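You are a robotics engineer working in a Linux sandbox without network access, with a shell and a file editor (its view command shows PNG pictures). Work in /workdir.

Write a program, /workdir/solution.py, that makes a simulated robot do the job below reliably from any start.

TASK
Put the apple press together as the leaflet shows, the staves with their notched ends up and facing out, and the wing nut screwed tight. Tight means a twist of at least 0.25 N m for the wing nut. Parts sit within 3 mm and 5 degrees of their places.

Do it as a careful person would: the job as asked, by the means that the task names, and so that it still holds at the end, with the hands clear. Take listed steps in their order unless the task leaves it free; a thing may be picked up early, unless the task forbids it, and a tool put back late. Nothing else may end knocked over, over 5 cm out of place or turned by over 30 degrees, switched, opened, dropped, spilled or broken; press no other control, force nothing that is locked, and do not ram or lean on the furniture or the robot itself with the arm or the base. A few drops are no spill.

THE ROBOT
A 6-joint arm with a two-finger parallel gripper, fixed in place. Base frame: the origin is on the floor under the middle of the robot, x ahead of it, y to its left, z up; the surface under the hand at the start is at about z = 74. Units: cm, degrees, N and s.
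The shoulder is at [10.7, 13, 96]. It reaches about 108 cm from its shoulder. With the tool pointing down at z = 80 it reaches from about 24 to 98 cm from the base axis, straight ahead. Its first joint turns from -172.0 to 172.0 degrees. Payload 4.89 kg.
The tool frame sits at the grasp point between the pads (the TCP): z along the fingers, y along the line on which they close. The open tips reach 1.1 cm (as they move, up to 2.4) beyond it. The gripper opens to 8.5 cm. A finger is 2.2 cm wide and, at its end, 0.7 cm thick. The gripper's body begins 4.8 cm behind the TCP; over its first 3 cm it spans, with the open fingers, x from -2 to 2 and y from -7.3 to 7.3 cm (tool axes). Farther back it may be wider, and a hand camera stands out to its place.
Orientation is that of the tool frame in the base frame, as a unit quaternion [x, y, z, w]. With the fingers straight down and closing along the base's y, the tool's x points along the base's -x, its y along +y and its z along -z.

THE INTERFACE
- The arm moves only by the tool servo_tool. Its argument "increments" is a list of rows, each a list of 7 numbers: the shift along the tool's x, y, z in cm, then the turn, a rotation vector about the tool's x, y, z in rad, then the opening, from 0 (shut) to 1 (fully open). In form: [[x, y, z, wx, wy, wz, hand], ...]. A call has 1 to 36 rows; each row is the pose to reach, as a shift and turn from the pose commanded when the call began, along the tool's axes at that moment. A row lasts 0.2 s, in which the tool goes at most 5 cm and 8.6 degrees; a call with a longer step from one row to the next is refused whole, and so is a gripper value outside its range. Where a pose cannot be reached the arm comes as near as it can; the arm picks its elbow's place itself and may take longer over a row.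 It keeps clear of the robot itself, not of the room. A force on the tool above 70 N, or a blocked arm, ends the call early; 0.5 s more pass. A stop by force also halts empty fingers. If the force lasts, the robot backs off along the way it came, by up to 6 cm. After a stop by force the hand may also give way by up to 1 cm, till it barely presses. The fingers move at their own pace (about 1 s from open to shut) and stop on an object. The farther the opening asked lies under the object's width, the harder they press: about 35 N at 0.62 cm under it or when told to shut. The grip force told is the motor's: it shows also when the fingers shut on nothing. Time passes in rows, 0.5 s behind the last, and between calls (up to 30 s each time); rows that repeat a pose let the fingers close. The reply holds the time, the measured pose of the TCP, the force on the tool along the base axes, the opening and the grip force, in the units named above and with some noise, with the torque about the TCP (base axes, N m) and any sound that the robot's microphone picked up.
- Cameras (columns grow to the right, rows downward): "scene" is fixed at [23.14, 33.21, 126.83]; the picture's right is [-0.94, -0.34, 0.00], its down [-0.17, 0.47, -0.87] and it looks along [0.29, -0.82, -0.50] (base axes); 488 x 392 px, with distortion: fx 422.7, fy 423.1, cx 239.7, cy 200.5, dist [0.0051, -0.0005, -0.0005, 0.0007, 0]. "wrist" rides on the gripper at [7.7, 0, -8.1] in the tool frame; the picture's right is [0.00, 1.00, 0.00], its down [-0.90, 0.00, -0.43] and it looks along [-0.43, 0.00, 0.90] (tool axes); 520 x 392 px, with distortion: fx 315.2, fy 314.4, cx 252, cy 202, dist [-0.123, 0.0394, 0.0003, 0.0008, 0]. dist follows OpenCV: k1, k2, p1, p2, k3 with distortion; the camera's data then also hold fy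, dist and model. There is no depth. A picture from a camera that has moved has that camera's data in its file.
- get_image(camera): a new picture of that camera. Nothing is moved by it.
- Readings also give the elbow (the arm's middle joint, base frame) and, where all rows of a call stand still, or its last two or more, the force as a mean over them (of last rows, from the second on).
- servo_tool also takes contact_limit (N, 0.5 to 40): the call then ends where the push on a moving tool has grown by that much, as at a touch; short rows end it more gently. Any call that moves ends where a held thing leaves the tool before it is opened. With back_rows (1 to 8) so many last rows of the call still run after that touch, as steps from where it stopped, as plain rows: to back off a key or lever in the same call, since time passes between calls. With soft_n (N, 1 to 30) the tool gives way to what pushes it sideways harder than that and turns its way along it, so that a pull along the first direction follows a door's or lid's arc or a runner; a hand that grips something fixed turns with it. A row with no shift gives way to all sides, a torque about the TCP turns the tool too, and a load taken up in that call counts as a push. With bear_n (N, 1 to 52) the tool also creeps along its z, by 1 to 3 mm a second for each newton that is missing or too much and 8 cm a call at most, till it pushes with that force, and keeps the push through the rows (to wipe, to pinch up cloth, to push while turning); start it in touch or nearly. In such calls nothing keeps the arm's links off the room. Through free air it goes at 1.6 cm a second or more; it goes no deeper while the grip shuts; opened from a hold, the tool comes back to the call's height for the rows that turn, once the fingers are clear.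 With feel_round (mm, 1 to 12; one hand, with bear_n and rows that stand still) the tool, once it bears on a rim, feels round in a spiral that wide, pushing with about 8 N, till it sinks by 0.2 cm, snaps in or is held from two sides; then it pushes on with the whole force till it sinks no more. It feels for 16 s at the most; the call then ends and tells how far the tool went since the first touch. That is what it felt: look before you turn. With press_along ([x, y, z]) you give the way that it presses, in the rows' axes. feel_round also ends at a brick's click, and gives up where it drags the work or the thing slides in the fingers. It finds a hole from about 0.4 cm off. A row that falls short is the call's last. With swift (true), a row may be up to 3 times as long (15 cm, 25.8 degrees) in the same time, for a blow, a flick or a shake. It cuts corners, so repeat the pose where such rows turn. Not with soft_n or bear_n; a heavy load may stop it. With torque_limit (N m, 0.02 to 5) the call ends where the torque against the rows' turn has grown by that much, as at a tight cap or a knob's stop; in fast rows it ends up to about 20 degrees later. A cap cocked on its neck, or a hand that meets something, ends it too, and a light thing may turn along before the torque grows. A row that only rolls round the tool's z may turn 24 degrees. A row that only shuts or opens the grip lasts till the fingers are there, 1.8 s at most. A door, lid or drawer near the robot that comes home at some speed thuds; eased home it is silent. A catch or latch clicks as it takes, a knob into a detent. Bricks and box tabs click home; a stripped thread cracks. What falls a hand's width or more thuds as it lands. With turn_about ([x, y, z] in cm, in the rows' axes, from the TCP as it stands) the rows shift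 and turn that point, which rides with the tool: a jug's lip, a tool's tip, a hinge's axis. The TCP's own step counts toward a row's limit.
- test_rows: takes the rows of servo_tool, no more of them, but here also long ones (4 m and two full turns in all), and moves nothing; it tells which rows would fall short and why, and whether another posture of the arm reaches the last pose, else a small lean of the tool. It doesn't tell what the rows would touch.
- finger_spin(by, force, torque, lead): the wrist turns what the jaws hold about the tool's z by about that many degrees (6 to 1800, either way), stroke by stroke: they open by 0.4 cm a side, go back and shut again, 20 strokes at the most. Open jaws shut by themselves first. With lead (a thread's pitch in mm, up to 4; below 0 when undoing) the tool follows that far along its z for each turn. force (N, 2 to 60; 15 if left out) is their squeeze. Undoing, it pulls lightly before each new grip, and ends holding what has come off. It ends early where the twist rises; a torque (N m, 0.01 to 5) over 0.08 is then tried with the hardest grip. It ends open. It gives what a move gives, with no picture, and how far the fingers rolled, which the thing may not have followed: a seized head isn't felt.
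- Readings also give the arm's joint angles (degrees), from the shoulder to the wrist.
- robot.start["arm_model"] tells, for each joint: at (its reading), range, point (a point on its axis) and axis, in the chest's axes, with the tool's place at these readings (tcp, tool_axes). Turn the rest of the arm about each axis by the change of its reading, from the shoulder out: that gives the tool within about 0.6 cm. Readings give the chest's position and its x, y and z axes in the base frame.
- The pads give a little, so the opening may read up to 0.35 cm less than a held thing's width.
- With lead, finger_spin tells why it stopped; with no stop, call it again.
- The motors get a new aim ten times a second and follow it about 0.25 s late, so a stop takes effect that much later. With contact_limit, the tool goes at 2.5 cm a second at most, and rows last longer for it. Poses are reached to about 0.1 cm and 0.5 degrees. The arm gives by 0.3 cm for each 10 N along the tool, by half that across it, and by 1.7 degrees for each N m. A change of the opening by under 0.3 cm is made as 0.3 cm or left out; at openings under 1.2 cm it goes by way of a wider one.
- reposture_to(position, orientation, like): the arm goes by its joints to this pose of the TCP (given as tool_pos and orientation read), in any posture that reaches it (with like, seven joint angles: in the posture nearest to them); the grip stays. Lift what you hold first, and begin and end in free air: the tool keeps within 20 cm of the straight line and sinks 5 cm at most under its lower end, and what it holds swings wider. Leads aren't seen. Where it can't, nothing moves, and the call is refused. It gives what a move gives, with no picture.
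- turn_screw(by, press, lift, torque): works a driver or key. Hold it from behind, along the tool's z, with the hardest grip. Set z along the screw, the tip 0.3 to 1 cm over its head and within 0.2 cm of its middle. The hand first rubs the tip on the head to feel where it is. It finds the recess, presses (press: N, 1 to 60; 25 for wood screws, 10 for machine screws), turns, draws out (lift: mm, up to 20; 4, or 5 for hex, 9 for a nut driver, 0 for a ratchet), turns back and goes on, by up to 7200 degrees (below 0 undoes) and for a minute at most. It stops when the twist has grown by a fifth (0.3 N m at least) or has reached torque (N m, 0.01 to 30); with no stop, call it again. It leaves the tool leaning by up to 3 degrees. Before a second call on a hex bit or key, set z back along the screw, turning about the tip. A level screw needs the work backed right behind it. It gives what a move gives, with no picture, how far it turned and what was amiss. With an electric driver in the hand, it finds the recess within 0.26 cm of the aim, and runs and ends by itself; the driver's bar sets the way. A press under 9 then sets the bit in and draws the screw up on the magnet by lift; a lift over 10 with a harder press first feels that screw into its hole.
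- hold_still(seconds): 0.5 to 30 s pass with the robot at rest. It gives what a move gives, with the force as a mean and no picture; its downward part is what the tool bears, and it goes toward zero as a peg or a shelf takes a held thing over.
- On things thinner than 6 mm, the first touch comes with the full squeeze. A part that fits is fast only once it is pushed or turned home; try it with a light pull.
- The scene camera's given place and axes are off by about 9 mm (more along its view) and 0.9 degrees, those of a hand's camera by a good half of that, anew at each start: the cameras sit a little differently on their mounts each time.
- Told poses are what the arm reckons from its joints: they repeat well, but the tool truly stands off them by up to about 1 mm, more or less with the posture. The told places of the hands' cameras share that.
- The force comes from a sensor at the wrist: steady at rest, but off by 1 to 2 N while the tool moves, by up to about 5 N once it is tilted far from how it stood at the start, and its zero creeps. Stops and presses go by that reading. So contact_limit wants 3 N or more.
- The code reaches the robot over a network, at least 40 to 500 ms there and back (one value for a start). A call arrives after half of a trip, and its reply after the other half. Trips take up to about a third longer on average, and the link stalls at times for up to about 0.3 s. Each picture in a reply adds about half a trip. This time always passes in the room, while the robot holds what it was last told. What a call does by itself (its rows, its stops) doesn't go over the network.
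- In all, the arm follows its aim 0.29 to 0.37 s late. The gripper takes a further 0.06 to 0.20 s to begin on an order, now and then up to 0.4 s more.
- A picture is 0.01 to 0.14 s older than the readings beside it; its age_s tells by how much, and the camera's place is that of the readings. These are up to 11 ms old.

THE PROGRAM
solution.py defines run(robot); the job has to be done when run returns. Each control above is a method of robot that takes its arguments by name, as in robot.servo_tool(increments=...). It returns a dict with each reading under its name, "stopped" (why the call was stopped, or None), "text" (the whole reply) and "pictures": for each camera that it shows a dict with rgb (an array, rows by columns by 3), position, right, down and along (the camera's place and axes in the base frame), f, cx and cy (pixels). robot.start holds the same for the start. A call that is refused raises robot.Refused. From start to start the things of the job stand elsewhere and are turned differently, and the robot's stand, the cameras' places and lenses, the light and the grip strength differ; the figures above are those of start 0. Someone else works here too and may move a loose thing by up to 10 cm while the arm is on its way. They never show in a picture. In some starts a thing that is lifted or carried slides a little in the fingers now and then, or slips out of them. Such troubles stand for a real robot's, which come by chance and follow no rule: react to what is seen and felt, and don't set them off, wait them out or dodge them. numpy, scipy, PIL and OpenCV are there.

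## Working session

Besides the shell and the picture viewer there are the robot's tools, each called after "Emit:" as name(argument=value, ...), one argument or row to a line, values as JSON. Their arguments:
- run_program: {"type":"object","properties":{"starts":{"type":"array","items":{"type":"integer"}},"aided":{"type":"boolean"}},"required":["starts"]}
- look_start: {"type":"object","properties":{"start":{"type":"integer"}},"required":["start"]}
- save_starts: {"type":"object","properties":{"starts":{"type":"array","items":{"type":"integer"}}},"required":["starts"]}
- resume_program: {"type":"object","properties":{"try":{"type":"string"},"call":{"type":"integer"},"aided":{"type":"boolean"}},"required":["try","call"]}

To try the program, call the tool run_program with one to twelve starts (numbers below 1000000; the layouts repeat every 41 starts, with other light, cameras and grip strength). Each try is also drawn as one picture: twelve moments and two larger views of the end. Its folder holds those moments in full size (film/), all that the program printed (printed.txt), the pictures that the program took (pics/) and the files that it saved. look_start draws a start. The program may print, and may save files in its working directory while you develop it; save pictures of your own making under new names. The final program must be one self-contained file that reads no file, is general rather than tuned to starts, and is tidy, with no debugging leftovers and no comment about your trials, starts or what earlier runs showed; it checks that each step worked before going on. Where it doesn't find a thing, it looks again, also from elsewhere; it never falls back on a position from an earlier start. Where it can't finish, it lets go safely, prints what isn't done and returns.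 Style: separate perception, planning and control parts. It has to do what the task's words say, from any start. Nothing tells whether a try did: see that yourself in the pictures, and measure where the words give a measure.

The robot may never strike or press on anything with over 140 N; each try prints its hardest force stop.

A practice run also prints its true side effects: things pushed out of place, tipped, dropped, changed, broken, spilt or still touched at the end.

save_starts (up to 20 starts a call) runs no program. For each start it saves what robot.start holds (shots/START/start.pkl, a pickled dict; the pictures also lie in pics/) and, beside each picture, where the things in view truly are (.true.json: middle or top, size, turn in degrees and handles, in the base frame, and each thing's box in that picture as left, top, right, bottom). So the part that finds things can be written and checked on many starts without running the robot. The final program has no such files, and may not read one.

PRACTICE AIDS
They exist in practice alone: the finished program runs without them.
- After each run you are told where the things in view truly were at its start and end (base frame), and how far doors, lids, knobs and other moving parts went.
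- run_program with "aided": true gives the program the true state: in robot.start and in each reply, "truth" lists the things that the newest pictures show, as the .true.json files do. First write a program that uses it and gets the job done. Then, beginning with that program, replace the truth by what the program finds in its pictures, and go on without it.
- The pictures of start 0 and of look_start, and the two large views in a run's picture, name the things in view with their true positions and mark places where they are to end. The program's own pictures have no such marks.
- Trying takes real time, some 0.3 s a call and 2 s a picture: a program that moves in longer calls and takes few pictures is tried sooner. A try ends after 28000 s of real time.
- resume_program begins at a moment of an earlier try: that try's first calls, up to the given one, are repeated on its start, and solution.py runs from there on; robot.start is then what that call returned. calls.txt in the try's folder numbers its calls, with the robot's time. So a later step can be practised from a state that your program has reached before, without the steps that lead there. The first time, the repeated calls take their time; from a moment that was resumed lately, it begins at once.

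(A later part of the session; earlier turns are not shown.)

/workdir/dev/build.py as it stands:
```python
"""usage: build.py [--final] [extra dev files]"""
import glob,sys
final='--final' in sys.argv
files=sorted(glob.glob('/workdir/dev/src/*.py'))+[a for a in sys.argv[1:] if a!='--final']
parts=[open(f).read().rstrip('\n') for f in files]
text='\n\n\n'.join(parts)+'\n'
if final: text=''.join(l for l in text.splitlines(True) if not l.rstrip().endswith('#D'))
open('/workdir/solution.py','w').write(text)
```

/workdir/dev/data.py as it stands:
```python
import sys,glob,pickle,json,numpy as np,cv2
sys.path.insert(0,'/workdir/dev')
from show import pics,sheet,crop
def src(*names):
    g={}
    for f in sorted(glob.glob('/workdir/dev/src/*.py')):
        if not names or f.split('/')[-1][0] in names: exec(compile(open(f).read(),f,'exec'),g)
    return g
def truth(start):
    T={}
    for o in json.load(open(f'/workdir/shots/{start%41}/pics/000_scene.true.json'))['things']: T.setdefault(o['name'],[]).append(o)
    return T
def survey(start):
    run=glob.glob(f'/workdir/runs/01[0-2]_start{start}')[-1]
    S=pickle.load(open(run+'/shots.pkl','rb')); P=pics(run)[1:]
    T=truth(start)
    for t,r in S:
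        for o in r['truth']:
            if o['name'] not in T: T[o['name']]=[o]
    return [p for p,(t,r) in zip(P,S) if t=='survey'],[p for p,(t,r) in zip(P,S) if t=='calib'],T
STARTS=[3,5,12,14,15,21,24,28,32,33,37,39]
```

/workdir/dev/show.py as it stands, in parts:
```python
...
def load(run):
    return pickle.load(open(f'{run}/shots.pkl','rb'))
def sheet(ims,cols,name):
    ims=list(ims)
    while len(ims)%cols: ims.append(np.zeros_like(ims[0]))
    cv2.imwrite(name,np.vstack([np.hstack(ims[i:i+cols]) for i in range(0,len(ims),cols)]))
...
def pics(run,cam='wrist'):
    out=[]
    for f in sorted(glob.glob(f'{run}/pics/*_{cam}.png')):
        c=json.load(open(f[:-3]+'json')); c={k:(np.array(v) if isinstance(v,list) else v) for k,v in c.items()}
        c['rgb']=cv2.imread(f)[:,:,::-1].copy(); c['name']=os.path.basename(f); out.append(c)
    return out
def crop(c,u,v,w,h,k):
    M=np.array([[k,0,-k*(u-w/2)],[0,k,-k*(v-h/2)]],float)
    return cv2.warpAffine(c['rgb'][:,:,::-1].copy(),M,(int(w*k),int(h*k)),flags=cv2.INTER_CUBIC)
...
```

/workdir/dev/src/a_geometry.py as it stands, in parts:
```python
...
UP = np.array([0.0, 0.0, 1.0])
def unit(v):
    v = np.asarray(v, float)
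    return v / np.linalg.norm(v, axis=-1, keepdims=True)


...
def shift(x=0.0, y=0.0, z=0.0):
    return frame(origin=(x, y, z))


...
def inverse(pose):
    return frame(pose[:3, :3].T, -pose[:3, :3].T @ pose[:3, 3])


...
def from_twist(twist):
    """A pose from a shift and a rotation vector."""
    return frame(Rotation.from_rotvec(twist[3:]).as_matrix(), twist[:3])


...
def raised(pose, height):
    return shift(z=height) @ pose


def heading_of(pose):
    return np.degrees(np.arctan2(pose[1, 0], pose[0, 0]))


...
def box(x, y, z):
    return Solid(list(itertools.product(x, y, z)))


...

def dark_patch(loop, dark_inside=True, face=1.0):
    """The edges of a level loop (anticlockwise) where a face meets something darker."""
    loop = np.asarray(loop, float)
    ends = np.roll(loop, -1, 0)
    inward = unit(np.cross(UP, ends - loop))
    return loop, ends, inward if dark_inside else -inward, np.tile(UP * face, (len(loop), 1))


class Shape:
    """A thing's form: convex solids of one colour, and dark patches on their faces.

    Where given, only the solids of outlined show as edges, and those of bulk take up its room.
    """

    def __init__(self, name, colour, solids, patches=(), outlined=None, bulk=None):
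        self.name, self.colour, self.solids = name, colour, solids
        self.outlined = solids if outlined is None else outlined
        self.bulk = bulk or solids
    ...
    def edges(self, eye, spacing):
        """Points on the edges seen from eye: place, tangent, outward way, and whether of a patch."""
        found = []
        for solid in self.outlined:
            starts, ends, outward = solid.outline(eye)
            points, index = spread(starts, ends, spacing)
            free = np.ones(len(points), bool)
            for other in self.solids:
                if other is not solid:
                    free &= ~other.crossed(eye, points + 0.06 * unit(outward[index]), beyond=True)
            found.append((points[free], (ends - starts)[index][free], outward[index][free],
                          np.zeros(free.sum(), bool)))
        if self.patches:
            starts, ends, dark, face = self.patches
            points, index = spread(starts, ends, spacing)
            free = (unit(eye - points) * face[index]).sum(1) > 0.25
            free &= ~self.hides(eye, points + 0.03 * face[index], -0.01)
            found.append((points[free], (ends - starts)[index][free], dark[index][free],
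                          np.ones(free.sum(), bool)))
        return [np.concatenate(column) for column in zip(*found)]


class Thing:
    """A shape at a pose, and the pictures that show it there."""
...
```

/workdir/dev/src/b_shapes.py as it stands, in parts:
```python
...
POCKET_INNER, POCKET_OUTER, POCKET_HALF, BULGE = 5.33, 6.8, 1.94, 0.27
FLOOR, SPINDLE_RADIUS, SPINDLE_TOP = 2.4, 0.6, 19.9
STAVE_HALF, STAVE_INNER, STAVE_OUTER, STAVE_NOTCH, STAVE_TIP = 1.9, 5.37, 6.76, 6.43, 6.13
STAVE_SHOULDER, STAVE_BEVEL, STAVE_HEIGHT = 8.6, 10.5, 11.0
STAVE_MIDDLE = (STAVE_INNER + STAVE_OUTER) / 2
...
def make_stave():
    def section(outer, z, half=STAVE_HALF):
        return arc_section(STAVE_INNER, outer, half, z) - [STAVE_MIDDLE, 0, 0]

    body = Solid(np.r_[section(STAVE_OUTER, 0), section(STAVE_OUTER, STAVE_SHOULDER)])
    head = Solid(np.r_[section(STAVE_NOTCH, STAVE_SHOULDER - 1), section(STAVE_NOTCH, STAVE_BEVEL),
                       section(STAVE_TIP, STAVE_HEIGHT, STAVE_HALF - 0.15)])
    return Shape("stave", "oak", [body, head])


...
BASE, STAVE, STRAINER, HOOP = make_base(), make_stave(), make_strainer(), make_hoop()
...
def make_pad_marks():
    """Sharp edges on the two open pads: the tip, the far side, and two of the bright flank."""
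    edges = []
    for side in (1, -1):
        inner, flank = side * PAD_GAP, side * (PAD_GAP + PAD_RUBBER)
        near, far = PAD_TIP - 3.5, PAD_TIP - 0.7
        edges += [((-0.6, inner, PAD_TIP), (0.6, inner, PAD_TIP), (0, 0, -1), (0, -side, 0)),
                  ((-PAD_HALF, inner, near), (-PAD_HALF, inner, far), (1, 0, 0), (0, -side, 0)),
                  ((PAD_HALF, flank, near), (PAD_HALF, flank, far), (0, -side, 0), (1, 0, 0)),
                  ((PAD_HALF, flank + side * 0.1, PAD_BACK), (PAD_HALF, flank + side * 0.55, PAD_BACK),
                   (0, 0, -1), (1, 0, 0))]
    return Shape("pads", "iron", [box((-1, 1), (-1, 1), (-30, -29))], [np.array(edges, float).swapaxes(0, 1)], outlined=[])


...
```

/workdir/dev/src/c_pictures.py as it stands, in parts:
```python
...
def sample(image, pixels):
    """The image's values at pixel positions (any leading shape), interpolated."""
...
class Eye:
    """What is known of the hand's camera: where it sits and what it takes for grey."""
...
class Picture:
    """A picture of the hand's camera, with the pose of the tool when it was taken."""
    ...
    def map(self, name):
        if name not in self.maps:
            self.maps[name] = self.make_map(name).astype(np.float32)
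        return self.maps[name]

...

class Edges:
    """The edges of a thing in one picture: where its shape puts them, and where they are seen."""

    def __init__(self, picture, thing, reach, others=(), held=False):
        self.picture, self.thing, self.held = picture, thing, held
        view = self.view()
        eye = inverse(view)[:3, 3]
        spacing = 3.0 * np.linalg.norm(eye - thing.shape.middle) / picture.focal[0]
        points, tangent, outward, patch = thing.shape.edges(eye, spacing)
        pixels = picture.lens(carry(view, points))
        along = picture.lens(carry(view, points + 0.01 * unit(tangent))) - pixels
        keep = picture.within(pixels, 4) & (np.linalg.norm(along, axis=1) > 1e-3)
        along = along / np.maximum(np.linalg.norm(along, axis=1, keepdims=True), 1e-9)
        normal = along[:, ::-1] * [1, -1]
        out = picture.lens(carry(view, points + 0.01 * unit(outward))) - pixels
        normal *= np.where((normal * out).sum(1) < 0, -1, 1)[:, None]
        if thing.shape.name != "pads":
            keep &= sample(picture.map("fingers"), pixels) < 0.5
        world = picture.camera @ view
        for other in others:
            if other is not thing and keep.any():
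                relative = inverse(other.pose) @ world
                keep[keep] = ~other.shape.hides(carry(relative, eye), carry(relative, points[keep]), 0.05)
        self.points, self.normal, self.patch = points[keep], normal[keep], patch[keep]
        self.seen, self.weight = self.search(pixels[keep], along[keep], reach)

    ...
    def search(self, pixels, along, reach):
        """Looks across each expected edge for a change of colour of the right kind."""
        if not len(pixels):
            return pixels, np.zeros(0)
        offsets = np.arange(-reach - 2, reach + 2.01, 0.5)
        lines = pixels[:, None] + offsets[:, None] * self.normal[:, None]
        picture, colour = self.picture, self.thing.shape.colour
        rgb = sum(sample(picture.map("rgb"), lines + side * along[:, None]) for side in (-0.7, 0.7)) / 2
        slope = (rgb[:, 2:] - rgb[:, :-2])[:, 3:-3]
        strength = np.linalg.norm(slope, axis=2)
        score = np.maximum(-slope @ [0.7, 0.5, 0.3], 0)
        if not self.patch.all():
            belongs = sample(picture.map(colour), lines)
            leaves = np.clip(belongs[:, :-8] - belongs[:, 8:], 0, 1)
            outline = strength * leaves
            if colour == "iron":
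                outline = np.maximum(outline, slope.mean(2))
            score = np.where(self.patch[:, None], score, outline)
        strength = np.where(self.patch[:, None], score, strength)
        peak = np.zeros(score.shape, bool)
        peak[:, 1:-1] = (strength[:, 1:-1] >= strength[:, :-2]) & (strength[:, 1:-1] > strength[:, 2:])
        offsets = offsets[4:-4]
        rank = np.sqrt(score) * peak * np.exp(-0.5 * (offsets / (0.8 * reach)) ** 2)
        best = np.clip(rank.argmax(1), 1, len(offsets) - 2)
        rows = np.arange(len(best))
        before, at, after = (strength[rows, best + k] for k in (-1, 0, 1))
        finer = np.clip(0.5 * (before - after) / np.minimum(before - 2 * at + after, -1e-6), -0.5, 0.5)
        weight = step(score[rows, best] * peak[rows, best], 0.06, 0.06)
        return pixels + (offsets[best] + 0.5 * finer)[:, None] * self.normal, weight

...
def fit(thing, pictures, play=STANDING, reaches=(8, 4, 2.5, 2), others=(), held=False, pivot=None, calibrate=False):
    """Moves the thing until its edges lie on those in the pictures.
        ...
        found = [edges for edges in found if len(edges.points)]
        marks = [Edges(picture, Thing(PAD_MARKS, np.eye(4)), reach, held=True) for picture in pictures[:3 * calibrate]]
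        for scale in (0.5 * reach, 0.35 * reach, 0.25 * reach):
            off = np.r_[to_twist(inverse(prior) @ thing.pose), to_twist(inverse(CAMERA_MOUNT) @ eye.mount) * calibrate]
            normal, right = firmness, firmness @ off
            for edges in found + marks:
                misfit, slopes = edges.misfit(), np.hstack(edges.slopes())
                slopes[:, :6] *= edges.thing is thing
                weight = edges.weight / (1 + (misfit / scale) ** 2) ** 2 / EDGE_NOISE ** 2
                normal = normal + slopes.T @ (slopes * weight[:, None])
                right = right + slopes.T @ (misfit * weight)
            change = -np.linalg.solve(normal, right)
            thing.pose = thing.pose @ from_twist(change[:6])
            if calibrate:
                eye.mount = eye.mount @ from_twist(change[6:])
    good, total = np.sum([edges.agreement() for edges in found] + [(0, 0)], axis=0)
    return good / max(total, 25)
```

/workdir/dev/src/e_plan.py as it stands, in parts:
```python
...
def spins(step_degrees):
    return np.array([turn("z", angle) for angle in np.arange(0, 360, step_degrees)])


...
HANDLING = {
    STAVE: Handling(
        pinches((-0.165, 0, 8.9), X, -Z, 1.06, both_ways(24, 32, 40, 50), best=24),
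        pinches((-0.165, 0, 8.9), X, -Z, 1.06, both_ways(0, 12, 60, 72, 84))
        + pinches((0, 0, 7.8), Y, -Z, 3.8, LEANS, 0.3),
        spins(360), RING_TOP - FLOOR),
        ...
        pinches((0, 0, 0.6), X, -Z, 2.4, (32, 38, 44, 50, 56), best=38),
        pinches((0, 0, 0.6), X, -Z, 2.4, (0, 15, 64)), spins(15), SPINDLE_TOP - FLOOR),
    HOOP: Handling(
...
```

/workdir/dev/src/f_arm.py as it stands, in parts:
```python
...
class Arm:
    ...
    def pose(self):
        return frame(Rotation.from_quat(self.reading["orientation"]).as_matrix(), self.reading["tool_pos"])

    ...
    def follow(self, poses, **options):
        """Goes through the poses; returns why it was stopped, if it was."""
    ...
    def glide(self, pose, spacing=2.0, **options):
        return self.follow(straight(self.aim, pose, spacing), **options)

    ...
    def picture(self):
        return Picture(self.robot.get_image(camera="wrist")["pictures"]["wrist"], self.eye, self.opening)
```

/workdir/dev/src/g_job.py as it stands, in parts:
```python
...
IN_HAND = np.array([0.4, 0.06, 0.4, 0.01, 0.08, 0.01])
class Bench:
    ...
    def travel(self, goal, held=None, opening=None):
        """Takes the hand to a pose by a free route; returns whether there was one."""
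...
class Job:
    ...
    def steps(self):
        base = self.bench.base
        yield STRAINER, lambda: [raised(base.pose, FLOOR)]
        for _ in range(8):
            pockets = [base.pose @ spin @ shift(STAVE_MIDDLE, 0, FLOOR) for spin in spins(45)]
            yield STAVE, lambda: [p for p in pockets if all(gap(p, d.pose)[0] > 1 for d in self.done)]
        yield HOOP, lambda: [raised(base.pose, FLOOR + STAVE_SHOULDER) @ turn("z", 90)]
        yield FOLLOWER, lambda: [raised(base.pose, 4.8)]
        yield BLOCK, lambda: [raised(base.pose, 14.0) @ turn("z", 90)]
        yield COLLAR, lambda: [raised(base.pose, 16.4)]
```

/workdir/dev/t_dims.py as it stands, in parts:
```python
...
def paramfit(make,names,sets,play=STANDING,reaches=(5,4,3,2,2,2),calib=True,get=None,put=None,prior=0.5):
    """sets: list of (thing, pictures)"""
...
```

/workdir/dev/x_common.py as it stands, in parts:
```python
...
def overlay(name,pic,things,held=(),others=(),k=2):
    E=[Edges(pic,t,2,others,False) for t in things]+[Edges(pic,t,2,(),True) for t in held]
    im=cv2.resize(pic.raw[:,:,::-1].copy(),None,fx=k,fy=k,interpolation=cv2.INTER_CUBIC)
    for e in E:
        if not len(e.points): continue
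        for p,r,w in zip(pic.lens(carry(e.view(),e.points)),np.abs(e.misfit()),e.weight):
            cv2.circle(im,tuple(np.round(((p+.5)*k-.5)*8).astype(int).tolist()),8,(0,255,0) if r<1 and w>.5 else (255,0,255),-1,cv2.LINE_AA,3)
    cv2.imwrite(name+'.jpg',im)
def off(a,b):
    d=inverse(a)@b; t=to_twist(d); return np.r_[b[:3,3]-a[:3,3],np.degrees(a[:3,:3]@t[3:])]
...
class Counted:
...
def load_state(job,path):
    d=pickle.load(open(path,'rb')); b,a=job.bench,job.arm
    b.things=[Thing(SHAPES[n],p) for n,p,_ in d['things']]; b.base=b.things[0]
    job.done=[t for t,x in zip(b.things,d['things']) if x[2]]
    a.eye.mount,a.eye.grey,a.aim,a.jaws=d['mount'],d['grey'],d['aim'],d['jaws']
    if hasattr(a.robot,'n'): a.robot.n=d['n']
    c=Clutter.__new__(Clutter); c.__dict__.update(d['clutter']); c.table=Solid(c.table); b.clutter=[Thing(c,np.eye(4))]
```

Emit:
run_program(
  starts=[0],
  aided=true,
)

```text
start 0: the program ran to its end; ended at 166 s after 81 calls; force stops 0; side effects: gk press stave5 is still touched; picture: runs/014_start0/film.png
truly, at the start (base frame, cm): press base middle [42.8, -50.6, 84.0], turned -87.0 degrees; oak stave middle [63.9, -5.3, 79.5], turned 178.0 degrees; oak stave middle [30.9, -35.3, 79.5], turned 139.0 degrees; oak stave middle [71.0, -21.6, 79.5], turned -147.0 degrees; oak stave middle [53.4, -63.9, 79.5], turned 16.0 degrees; oak stave middle [42.0, -34.1, 79.5], turned -80.0 degrees; oak stave middle [65.1, -33.9, 79.5], turned 36.0 degrees; oak stave middle [35.2, -11.9, 79.5], turned 49.0 degrees; oak stave middle [45.7, -18.5, 79.5], turned 165.0 degrees; steel strainer middle [63.6, -44.2, 75.2], turned 86.0 degrees; iron hoop middle [36.7, -83.2, 74.9], turned -157.0 degrees; beech follower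 middle [65.9, -75.0, 78.6], turned -47.0 degrees; pressing block middle [35.8, -22.8, 75.2], turned -95.0 degrees; brass collar middle [45.4, -25.5, 74.6], turned -110.0 degrees; wing nut middle [48.1, -6.2, 75.2], turned -160.0 degrees; stave holder middle [56.0, -23.0, 75.3], turned -90.0 degrees
truly, at the end (base frame, cm): press base middle [42.8, -50.5, 84.0], turned -88.0 degrees; oak stave middle [63.9, -5.3, 79.5], turned 178.0 degrees; oak stave middle [30.9, -35.3, 79.5], turned 139.0 degrees; oak stave middle [71.0, -21.6, 79.5], turned -147.0 degrees; oak stave middle [53.4, -63.9, 79.5], turned 16.0 degrees; oak stave middle [42.0, -34.1, 79.5], turned -80.0 degrees; oak stave middle [44.0, -56.6, 84.2], turned 3.0 degrees; oak stave middle [35.2, -11.9, 79.5], turned 49.0 degrees; oak stave middle [45.7, -18.5, 79.5], turned 165.0 degrees; steel strainer middle [43.9, -50.4, 78.2], turned -72.0 degrees; iron hoop middle [36.7, -83.2, 74.9], turned -157.0 degrees; beech follower middle [65.9, -75.0, 78.6], turned -47.0 degrees; pressing block middle [35.8, -22.8, 75.2], turned -95.0 degrees; brass collar middle [45.4, -25.5, 74.6], turned -110.0 degrees; wing nut middle [48.1, -6.2, 75.2], turned -160.0 degrees; stave holder middle [56.0, -23.0, 75.3], turned -90.0 degrees
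[ 0.1   0.01 -0.01 -0.    0.04  0.32] [-2.7, -1.8, -1.3] [0.15, -0.29, -0.22] 2.35 35.3
  held lift 1.0 [-0.    0.02  0.07 -0.17  0.05 -0.28]
  held above 0.99 [-0.    0.01  0.    0.02 -0.01 -0.01]
  base 0.89 [ 0.07  0.03 -0.    0.01  0.    0.23]
   near t 111.5  [ 0.08  0.07  0.01  0.08  0.11 -0.2 ] [0.4, 1.1, -0.2] [0.05, 0.1, -0.05] 2.35 35.2
   down 14.97 t 114.3 stopped in row 10: the force on the tool [0. 0. 0. 0. 0. 0.] [0.3, 1.4, -1.0] [-0.07, 0.06, -0.07] 2.35 34.8
   down 0.68 t 123.9 stopped in row 19: the force on the tool [0. 0. 0. 0. 0. 0.] [0.2, 1.1, 1.9] [-0.09, 0.03, -0.06] 2.35 34.8
   down 0.66 t 125.3 stopped in row 3: the force on the tool  [0. 0. 0. 0. 0. 0.] [-0.3, 1.2, 3.0] [0.13, 0.11, -0.04] 2.35 35.2
   down 0.67 t 126.7 stopped in row 3: the force on the tool  [0. 0. 0. 0. 0. 0.] [0.2, 0.6, 2.1] [-0.13, -0.03, 0.0] 2.35 34.7
  held down 0.47 [ 0.01  0.    0.    0.59  0.09 -0.02]
   height 3.078471468254534
STATE 61 t 131.0
stave [ 64.98 -33.85  79.5 ] cost 0.5 True lean 140.0
  confirm stave 0.97 [ 0.06 -0.08 -0.    0.    0.   -0.13]
   approach t 142.5  [-0.01 -0.07  0.2   0.48  0.04  0.34] [-0.7, 0.9, -1.2] [-0.12, 0.0, 0.14] 3.61 0.0
  confirm stave 0.89 [ 0.01 -0.01 -0.   -0.   -0.   -0.06]
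   approach t 145.8  [-0.03 -0.03  0.14  0.48  0.04  0.39] [-0.5, 1.1, -1.2] [-0.16, 0.04, 0.14] 3.61 0.0
  confirm stave 0.76 [-0.03 -0.01  0.   -0.01 -0.    0.38]
   shut t 148.4  [-0.02 -0.04  0.16  0.48  0.11 -0.24] [-0.7, 0.7, -0.5] [-0.13, -0.05, 0.14] 1.01 35.0
   lifted t 149.9  [-0.03 -0.01  0.18  0.48  0.11 -0.24] [-1.0, 1.1, -1.5] [-0.14, -0.05, 0.14] 1.01 35.0
  held lift 0.77 [ 0.15  0.02  0.3  -0.11 -0.4   0.09]
  held above 0.74 [ 0.22  0.05  0.2   0.31 -2.15 -0.1 ]
  base 0.69 [-0.06 -0.06  0.    0.01 -0.   -0.04]
   near t 159.6  [ 0.08 -0.09  0.25  0.75 -0.07  0.02] [-0.7, 0.8, 5.6] [0.1, -0.02, -0.03] 1.01 34.7
   down 2.85 t 161.0 stopped in row 2: the force on the tool  [0. 0. 0. 0. 0. 0.] [-1.2, -0.2, -0.6] [0.0, -0.08, 0.05] 1.01 34.6
   down 2.85 t 162.3 stopped in row 3: the force on the tool  [0. 0. 0. 0. 0. 0.] [-1.7, -0.1, -1.0] [-0.03, -0.03, 0.05] 1.01 34.9
   down 2.85 t 163.8 stopped in row 3: the force on the tool  [0. 0. 0. 0. 0. 0.] [-1.9, -0.7, -1.2] [0.02, -0.07, 0.02] 1.01 35.4
   down 2.83 t 165.3 stopped in row 3: the force on the tool  [0. 0. 0. 0. 0. 0.] [-1.7, -0.3, -1.1] [-0.06, -0.08, 0.06] 1.04 35.1
  held down 0.53 [-0.24  0.11 -0.29  0.51 -1.4  -0.37]
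   height 4.944935489259876
END missed
```

```bash
cd /workdir; ls runs/014_start0; python3 - <<'E'
import sys,glob; sys.path.insert(0,'dev')
from show import *
F=sorted(glob.glob('runs/014_start0/*.jpg'))
print(F)
sheet([cv2.imread(f)[100:700,200:840] for f in F[-4:]],2,'v/a.png')
E
```

```text
099_lift.jpg
109_above.jpg
126_down.jpg
131_left.jpg
149_lift.jpg
157_above.jpg
165_down.jpg
calls.txt
film
film.png
pics
printed.txt
solution.py
state_37.pkl
state_61.pkl
['runs/014_start0/099_lift.jpg', 'runs/014_start0/109_above.jpg', 'runs/014_start0/126_down.jpg', 'runs/014_start0/131_left.jpg', 'runs/014_start0/149_lift.jpg', 'runs/014_start0/157_above.jpg', 'runs/014_start0/165_down.jpg']
```

View /workdir/v/a.png

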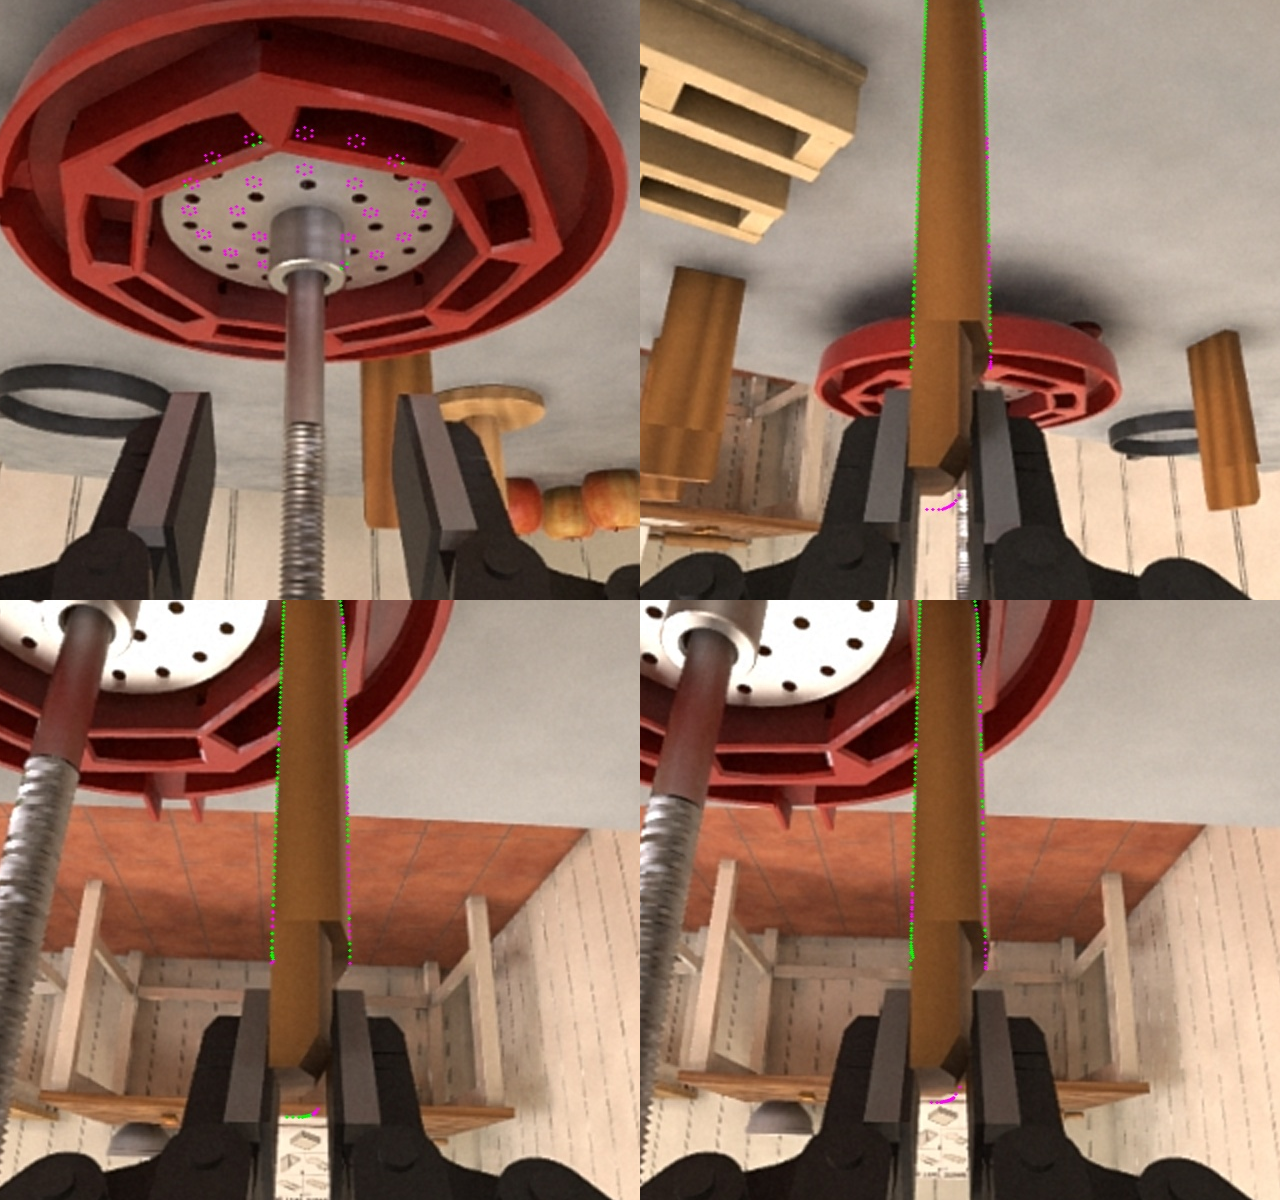

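```bash
cd /workdir; ls runs/014_start0/pics | grep png | tail -9; sed -n 1,45p dev/t_dims.py; python3 - <<'E'
import sys,glob; sys.path.insert(0,'dev')
from show import *
P=pics('runs/014_start0')
a=[crop(P[-3],252,60,130,120,4),crop(P[-3],252,250,130,120,4),crop(P[-6],252,75,130,120,4),crop(P[-6],252,175,130,120,4)]
sheet(a,2,'v/a.png')
E
```

```text
063_wrist.png
073_wrist.png
076_wrist.png
080_wrist.png
083_wrist.png
085_wrist.png
088_wrist.png
093_wrist.png
100_wrist.png
from data import *; from vis import *
from scipy.spatial import cKDTree
g=src(); globals().update(g)
np.set_printoptions(precision=3,suppress=True,linewidth=170)
def true_base(T):
    o=T['press base'][0]; return flat(*o['centre'][:2],o['yaw']-90)@shift(x=-1.15)
def paramfit(make,names,sets,play=STANDING,reaches=(5,4,3,2,2,2),calib=True,get=None,put=None,prior=0.5):
    """sets: list of (thing, pictures)"""
    get=get or (lambda n:g[n]); put=put or (lambda n,v:g.__setitem__(n,v))
    n=len(names); p0=np.array([get(k) for k in names]); pri=[t.pose.copy() for t,_ in sets]
    for reach in reaches:
        shape=g[make](); alts=[]
        for k in names:
            put(k,get(k)+0.02); alts.append(g[make]()); put(k,get(k)-0.02)
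        N=np.zeros((n+12*len(sets),)*2); r=np.zeros(len(N)); N[:n,:n]=np.eye(n)/prior**2; r[:n]=(np.array([get(k) for k in names])-p0)/prior**2
        good=tot=0
        for i,(t,P) in enumerate(sets):
            t.shape=shape; idx=np.r_[np.arange(n),n+12*i+np.arange(12)]
            f=1/np.r_[play,MOUNT_PLAY if calib else np.full(6,1e-6)]**2
            off=np.r_[to_twist(inverse(pri[i])@t.pose),to_twist(inverse(CAMERA_MOUNT)@P[0].eye.mount)*calib]
            N[idx[n:],idx[n:]]+=f; r[idx[n:]]+=f*off
            for p in P:
                e=Edges(p,t,reach)
                if not len(e.points): continue
                v=e.view(); eye=inverse(v)[:3,3]; at=p.lens(carry(v,e.points)); J=[]
                for a in alts:
                    q,tan,_,_=a.edges(eye,0.05); d,j=cKDTree(q).query(e.points)
                    tt=unit(tan[j]); qq=q[j]+tt*((e.points-q[j])*tt).sum(1)[:,None]
                    J.append(np.where(d<0.07,((p.lens(carry(v,qq))-at)*e.normal).sum(1)/0.02,0))
                J=np.c_[np.array(J).T,np.hstack(e.slopes())]; m=e.misfit(); w=e.weight/(1+(m/(0.4*reach))**2)**2
                N[np.ix_(idx,idx)]+=J.T@(J*w[:,None]); r[idx]+=J.T@(m*w); a,b=e.agreement(); good+=a; tot+=b
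        c=-np.linalg.solve(N,r)
        for k,d in zip(names,c): put(k,get(k)+d)
        for i,(t,P) in enumerate(sets):
            t.pose=t.pose@from_twist(c[n+12*i:n+12*i+6])
            if calib: P[0].eye.mount=P[0].eye.mount@from_twist(c[n+12*i+6:n+12*i+12])
        print(round(good/tot,3),np.array([get(k) for k in names]))
    sd=np.sqrt(np.diag(np.linalg.inv(N)))[:n]
    print(', '.join(f'{k}={get(k):.3f}±{s:.3f}' for k,s in zip(names,sd)))
    for t,_ in sets: t.shape=g[make]()
def setof(run,start,sel=None,opening=8.5):
    P=pics('/workdir/runs/'+run)[1:]; eye=Eye(); eye.balance([p['rgb'] for p in P])
    P=[Picture(p,eye,opening) for p in P]
    return P if sel is None else [P[i] for i in sel]
if __name__=='__main__':
```

View /workdir/v/a.png

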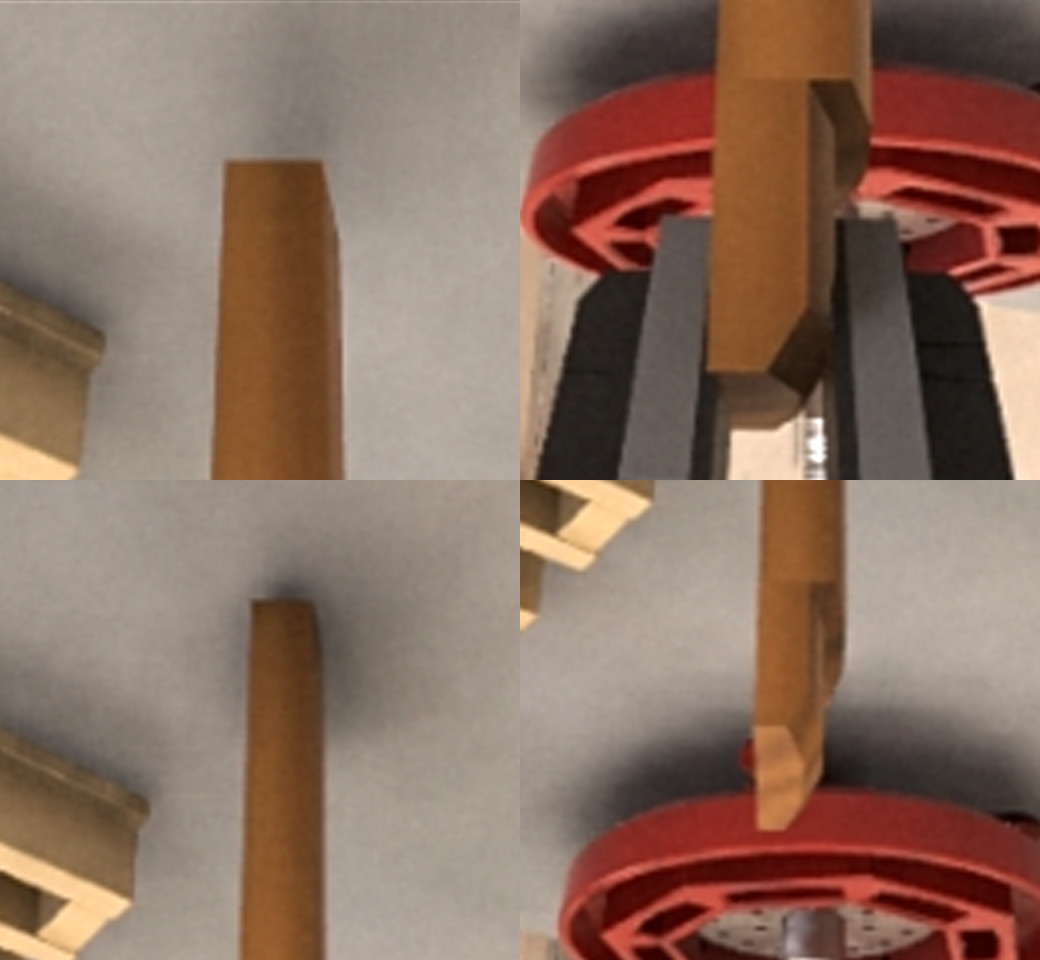

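```bash
cd /workdir/dev; python3 - <<'E'
p='src/a_geometry.py'; s=open(p).read()
s=s.replace('''def dark_patch(loop, dark_inside=True, face=1.0):
    """The edges of a level loop (anticlockwise) where a face meets something darker."""
    loop = np.asarray(loop, float)
    ends = np.roll(loop, -1, 0)
    inward = unit(np.cross(UP, ends - loop))
    return loop, ends, inward if dark_inside else -inward, np.tile(UP * face, (len(loop), 1))
''','''OUTLINE, SHADE, CREASE = range(3)


def dark_patch(loop, dark_inside=True, face=1.0):
    """The edges of a level loop (anticlockwise) where a face meets something darker."""
    loop = np.asarray(loop, float)
    ends = np.roll(loop, -1, 0)
    inward = unit(np.cross(UP, ends - loop))
    return loop, ends, inward if dark_inside else -inward, np.tile(UP * face, (len(loop), 1)), np.full(len(loop), SHADE)


def crease(start, end, face):
    """An edge between two faces, either of which may be the darker."""
    return [start], [end], [np.cross(face, np.subtract(end, start))], [face], [CREASE]
''')
s=s.replace('''convex solids of one colour, and dark patches on their faces.''','''convex solids of one colour, and dark patches and creases on their faces.''')
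s=s.replace('''        """Points on the edges seen from eye: place, tangent, outward way, and whether of a patch."""''','''        """Points on the edges seen from eye: place, whole edge, outward way, and kind."""''')
s=s.replace('''outward[index][free],
                          np.zeros(free.sum(), bool)))''','''outward[index][free], np.full(free.sum(), OUTLINE)))''')
s=s.replace('''starts, ends, dark, face = self.patches''','''starts, ends, dark, face, kind = self.patches''')
s=s.replace('''dark[index][free],
                          np.ones(free.sum(), bool)))''','''dark[index][free], kind[index][free]))''')
open(p,'w').write(s)
p='src/b_shapes.py'; s=open(p).read()
s=s.replace('''                       section(STAVE_TIP, STAVE_HEIGHT, STAVE_HALF - 0.15)])
    return Shape("stave", "oak", [body, head])''','''                       section(STAVE_TIP, STAVE_HEIGHT)])
    creases = []
    for side, (outer, z) in itertools.product((1, -1), ((STAVE_OUTER, STAVE_SHOULDER), (STAVE_TIP, STAVE_HEIGHT))):
        creases.append(crease(*section(outer, z)[::side][:2], (0, -side, 0)))
    return Shape("stave", "oak", [body, head], creases)''')
s=s.replace('''    return Shape("pads", "iron", [box((-1, 1), (-1, 1), (-30, -29))], [np.array(edges, float).swapaxes(0, 1)], outlined=[])''','''    marks = (*np.array(edges, float).swapaxes(0, 1), np.full(len(edges), SHADE))
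    return Shape("pads", "iron", [box((-1, 1), (-1, 1), (-30, -29))], [marks], outlined=[])''')
open(p,'w').write(s)
p='src/c_pictures.py'; s=open(p).read()
s=s.replace("points, tangent, outward, patch = thing.shape.edges(eye, spacing)","points, tangent, outward, kind = thing.shape.edges(eye, spacing)")
s=s.replace('''        self.points, self.normal, self.patch = points[keep], normal[keep], patch[keep]
''','''        self.points, self.normal, self.kind = points[keep], normal[keep], kind[keep, None]
        self.worth = np.minimum(1, LONG_EDGE * spacing / np.linalg.norm(tangent[keep], axis=1))
''')
s=s.replace('''        score = np.maximum(-slope @ [0.7, 0.5, 0.3], 0)
        if not self.patch.all():
''','''        score = np.where(self.kind == CREASE, strength, np.maximum(-slope @ [0.7, 0.5, 0.3], 0))
        if (self.kind == OUTLINE).any():
''')
s=s.replace('''            score = np.where(self.patch[:, None], score, outline)
        strength = np.where(self.patch[:, None], score, strength)''','''            score = np.where(self.kind == OUTLINE, outline, score)
        strength = np.where(self.kind == SHADE, score, strength)''')
s=s.replace("weight = edges.weight / (1 +","weight = edges.weight * edges.worth / (1 +")
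s=s.replace('''class Edges:
''','''LONG_EDGE = 8  # the errors along one straight edge go together, so it is worth only so many points


class Edges:
''')
open(p,'w').write(s)
E
cat > t13.py <<'E'
from t_dims import *
import pickle
exec(open('x_common.py').read())
run='/workdir/runs/014_start0'; d=pickle.load(open(run+'/state_61.pkl','rb'))
eye=Eye(); eye.mount,eye.grey=d['mount'],d['grey']
R=pics(run); P=[Picture(p,eye,3.6) for p in R[-6:-3]]; H=[Picture(p,eye,1.0) for p in R[-3:]]
st=[p for n,p,_ in d['things'] if n=='stave']; st=min(st,key=lambda p:np.linalg.norm(p[:2,3]-[65,-34]))
t=Thing(STAVE,st); print(fit(t,P),t.pose[:3,3],heading_of(t.pose))
paramfit('make_stave',['STAVE_HALF','STAVE_OUTER','STAVE_NOTCH','STAVE_TIP','STAVE_SHOULDER','STAVE_HEIGHT','BULGE'],[(t,P)],calib=False,reaches=(3,2,2,2),prior=0.1)
print(fit(t,P),t.pose[:3,3],heading_of(t.pose))
t.shape=STAVE; fit(t,P)
h0=inverse(P[2].tool)@t.pose; print(inverse(h0)[:3,3])
rng=np.random.default_rng(0)
for i,p in enumerate(H):
    for k in range(4):
        h=Thing(STAVE,from_twist(rng.normal(size=6)*[.15,0,.15,0,.02,0]*(k>0))@h0)
        s=fit(h,[p],IN_HAND,held=True,pivot=inverse(h.pose)[:3,3]); print(i,round(s,2),off(P[2].tool@h0,P[2].tool@h.pose)@np.kron(np.eye(2),t.pose[:3,:3]))
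    overlay('../v/h%d'%i,p,[],[h],k=3)
overlay('../v/h3',P[1],[t],k=3)
sheet([cv2.imread('../v/h%d.jpg'%i)[100:1000,630:900] for i in range(4)],4,'../v/a.png')
E
python3 t13.py
```

```text
0.8319650813694802 [ 65.03 -33.93  74.  ] -53.935341245571855
0.832 [ 1.85  6.77  6.42  6.09  8.58 11.01  0.28]
0.85 [ 1.84  6.77  6.42  6.09  8.58 11.01  0.27]
0.85 [ 1.83  6.77  6.42  6.09  8.58 11.01  0.28]
0.854 [ 1.82  6.77  6.42  6.09  8.58 11.02  0.27]
STAVE_HALF=1.825±0.039, STAVE_OUTER=6.769±0.008, STAVE_NOTCH=6.419±0.013, STAVE_TIP=6.090±0.026, STAVE_SHOULDER=8.580±0.015, STAVE_HEIGHT=11.016±0.013, BULGE=0.273±0.022
0.8483232657433547 [ 65.07 -33.9   74.  ] -53.70231713146035
[-0.18  0.81 11.59]
0 0.79 [-0.06 -0.01  0.09 -1.14  0.23  0.18]
0 0.78 [-0.06  0.    0.11 -1.28  0.24  0.16]
0 0.75 [-0.07  0.31  0.43  1.39  0.26  0.08]
0 0.78 [-0.06 -0.    0.1  -1.17  0.24  0.19]
1 0.72 [-0.09 -0.01  0.08 -0.92  0.35  0.16]
1 0.72 [-0.08 -0.01  0.07 -0.89  0.35  0.18]
1 0.68 [-0.08 -0.02  0.06 -0.83  0.35  0.19]
1 0.71 [-0.08 -0.01  0.08 -0.93  0.35  0.17]
2 0.61 [-0.19 -0.05  0.05 -0.84  0.91  0.13]
2 0.62 [-0.19 -0.06  0.03 -0.69  0.91  0.15]
2 0.62 [-0.19 -0.07  0.01 -0.53  0.92  0.21]
2 0.62 [-0.19 -0.05  0.05 -0.86  0.91  0.12]
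```

View /workdir/v/a.png

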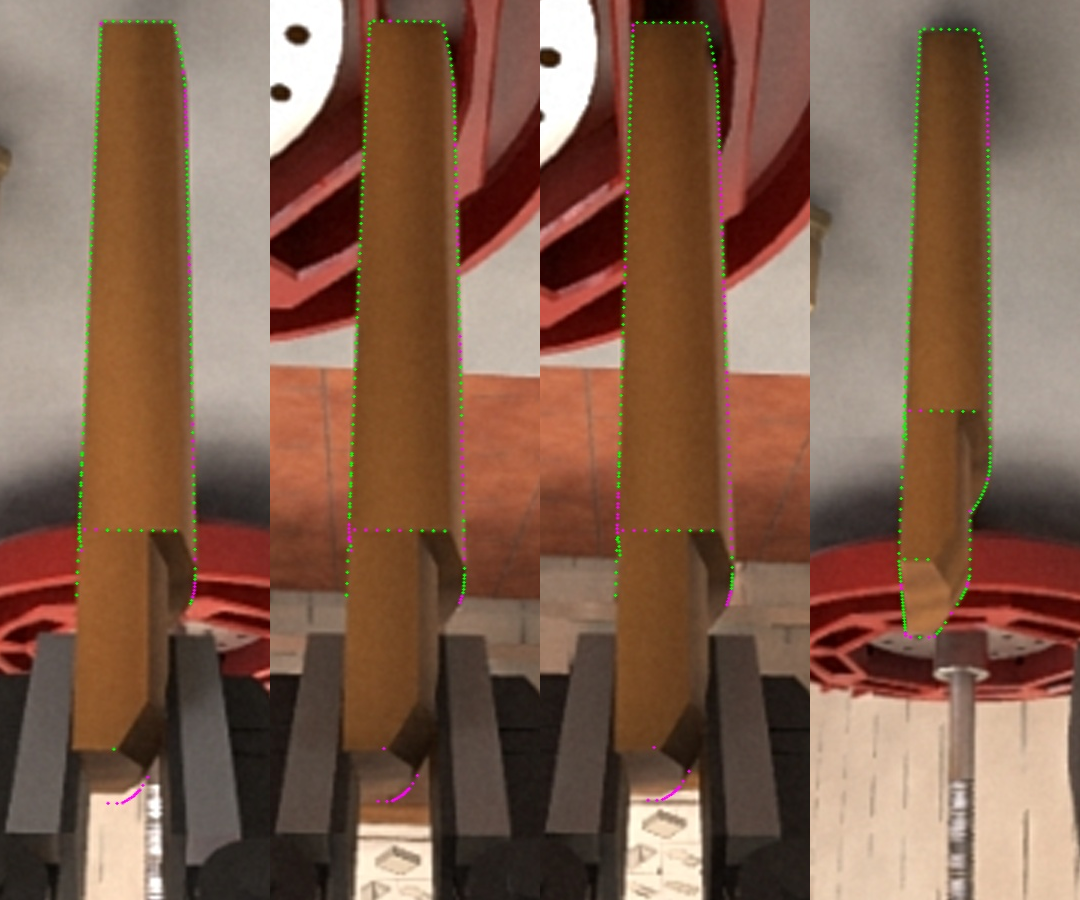

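```bash
cd /workdir/dev; python3 - <<'E'
from data import *
T=truth(0)
for k,v in T.items(): print(k,{a:b for a,b in v[0].items() if a not in('name','box')})
E
python3 - <<'E'
p='/workdir/dev/src/b_shapes.py'; s=open(p).read()
s=s.replace("1.9, 5.37, 6.76, 6.43, 6.13","1.85, 5.37, 6.77, 6.42, 6.09").replace("8.6, 10.5, 11.0","8.6, 10.5, 11.0")
s=s.replace("FLOOR, SPINDLE_RADIUS, SPINDLE_TOP = 2.4, 0.6, 19.9","FLOOR, SIEVE_SEAT, SPINDLE_RADIUS, SPINDLE_TOP = 2.4, 3.05, 0.6, 19.9")
open(p,'w').write(s)
p='/workdir/dev/src/e_plan.py'; s=open(p).read()
s=s.replace("SPINDLE_TOP - FLOOR","SPINDLE_TOP - SIEVE_SEAT")
open(p,'w').write(s)
p='/workdir/dev/src/g_job.py'; s=open(p).read()
s=s.replace("[raised(base.pose, FLOOR)]","[raised(base.pose, SIEVE_SEAT)]")
open(p,'w').write(s)
p='/workdir/dev/src/c_pictures.py'; s=open(p).read()
s=s.replace('''keep &= sample(picture.map("fingers"), pixels) < 0.5''','''keep &= (sample(picture.map("fingers"), pixels) < 0.5) | (held & (kind == CREASE))''')
open(p,'w').write(s)
E
python3 t13.py | tail -12
```

```text
press base {'centre': [42.8, -50.6, 84.0], 'size': [19.0, 21.3, 20.0], 'yaw': -87.0, 'tilt': 0, 'foot_top_z': [74.0, 93.9]}
oak stave {'centre': [63.9, -5.3, 79.5], 'size': [3.8, 1.4, 11.0], 'yaw': 178.0, 'tilt': 0, 'foot_top_z': [74.0, 85.0]}
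steel strainer {'centre': [63.6, -44.2, 75.2], 'size': [9.2, 9.2, 2.4], 'yaw': 86.0, 'tilt': 0, 'foot_top_z': [74.0, 76.4], 'handles': [[63.6, -44.2, 75.5]]}
iron hoop {'centre': [36.7, -83.2, 74.9], 'size': [19.2, 13.6, 1.8], 'yaw': -157.0, 'tilt': 0, 'foot_top_z': [74.0, 75.8], 'handles': [[44.4, -80.0, 74.9], [29.0, -86.3, 74.9]]}
beech follower {'centre': [65.9, -75.0, 78.6], 'size': [9.8, 9.8, 9.2], 'yaw': -47.0, 'tilt': 0, 'foot_top_z': [74.0, 83.2], 'handles': [[65.9, -75.0, 81.0]]}
pressing block {'centre': [35.8, -22.8, 75.2], 'size': [8.8, 4.2, 2.4], 'yaw': -95.0, 'tilt': 0, 'foot_top_z': [74.0, 76.4]}
brass collar {'centre': [45.4, -25.5, 74.6], 'size': [3.7, 3.7, 1.2], 'yaw': -110.0, 'tilt': 0, 'foot_top_z': [74.0, 75.2]}
wing nut {'centre': [48.1, -6.2, 75.2], 'size': [5.6, 2.4, 3.4], 'yaw': -160.0, 'tilt': 90, 'foot_top_z': [74.0, 76.4]}
stave holder {'centre': [56.0, -23.0, 75.3], 'size': [21.2, 9.2, 2.6], 'yaw': -90.0, 'tilt': 0, 'foot_top_z': [74.0, 76.6]}
0 0.8 [-0.07  0.02  0.08 -0.97  0.27  0.01]
0 0.81 [-0.07  0.02  0.09 -1.06  0.27 -0.02]
0 0.68 [-0.05  0.15  0.44  0.82  0.17  0.07]
0 0.81 [-0.07  0.01  0.09 -1.07  0.25 -0.  ]
1 0.69 [-0.1  -0.01  0.04 -0.61  0.41  0.06]
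1 0.69 [-0.1  -0.02  0.03 -0.56  0.41  0.08]
1 0.67 [-0.1  -0.03  0.01 -0.45  0.4   0.1 ]
1 0.69 [-0.1  -0.01  0.03 -0.59  0.41  0.07]
2 0.62 [-0.2  -0.06  0.01 -0.49  0.97  0.04]
2 0.62 [-0.2  -0.07 -0.01 -0.33  0.98  0.06]
2 0.62 [-0.2  -0.08 -0.04 -0.13  0.99  0.12]
2 0.62 [-0.2  -0.06  0.01 -0.52  0.97  0.03]
```

```bash
cd /workdir/dev; python3 - <<'E'
p='/workdir/dev/src/b_shapes.py'; s=open(p).read()
s=s.replace("1.85, 5.37, 6.77, 6.42, 6.09","1.88, 5.37, 6.77, 6.42, 6.09")
open(p,'w').write(s)
E
cat > x3.py <<'E'
def run(robot):
    job=Job(Counted(robot)); load_state(job,'/workdir/runs/014_start0/state_37.pkl'); arm=job.arm
    base=job.bench.base
    for k,sp in enumerate(spins(45)[[0,3,5]]):
      for gi in (2,9):
        goal=base.pose@sp@shift(STAVE_MIDDLE,0,20)@HANDLING[STAVE].grasps[gi].pose
        if not job.bench.travel(raised(goal,1.5)): print('no'); continue
        print('A',off(raised(goal,1.5),arm.pose))
        cmd=goal
        arm.glide(cmd,0.5); print('  ',off(goal,arm.pose))
        for i in range(4):
            cmd=goal@inverse(arm.pose)@cmd
            arm.follow([cmd,cmd]); print('  ',off(goal,arm.pose))
        for i in range(3):
            arm.glide(raised(cmd,-0.8*(i+1)),0.4); print('  d',off(raised(goal,-0.8*(i+1)),arm.pose))
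E
python3 build.py x_common.py x3.py
```

```text
(no output)
```

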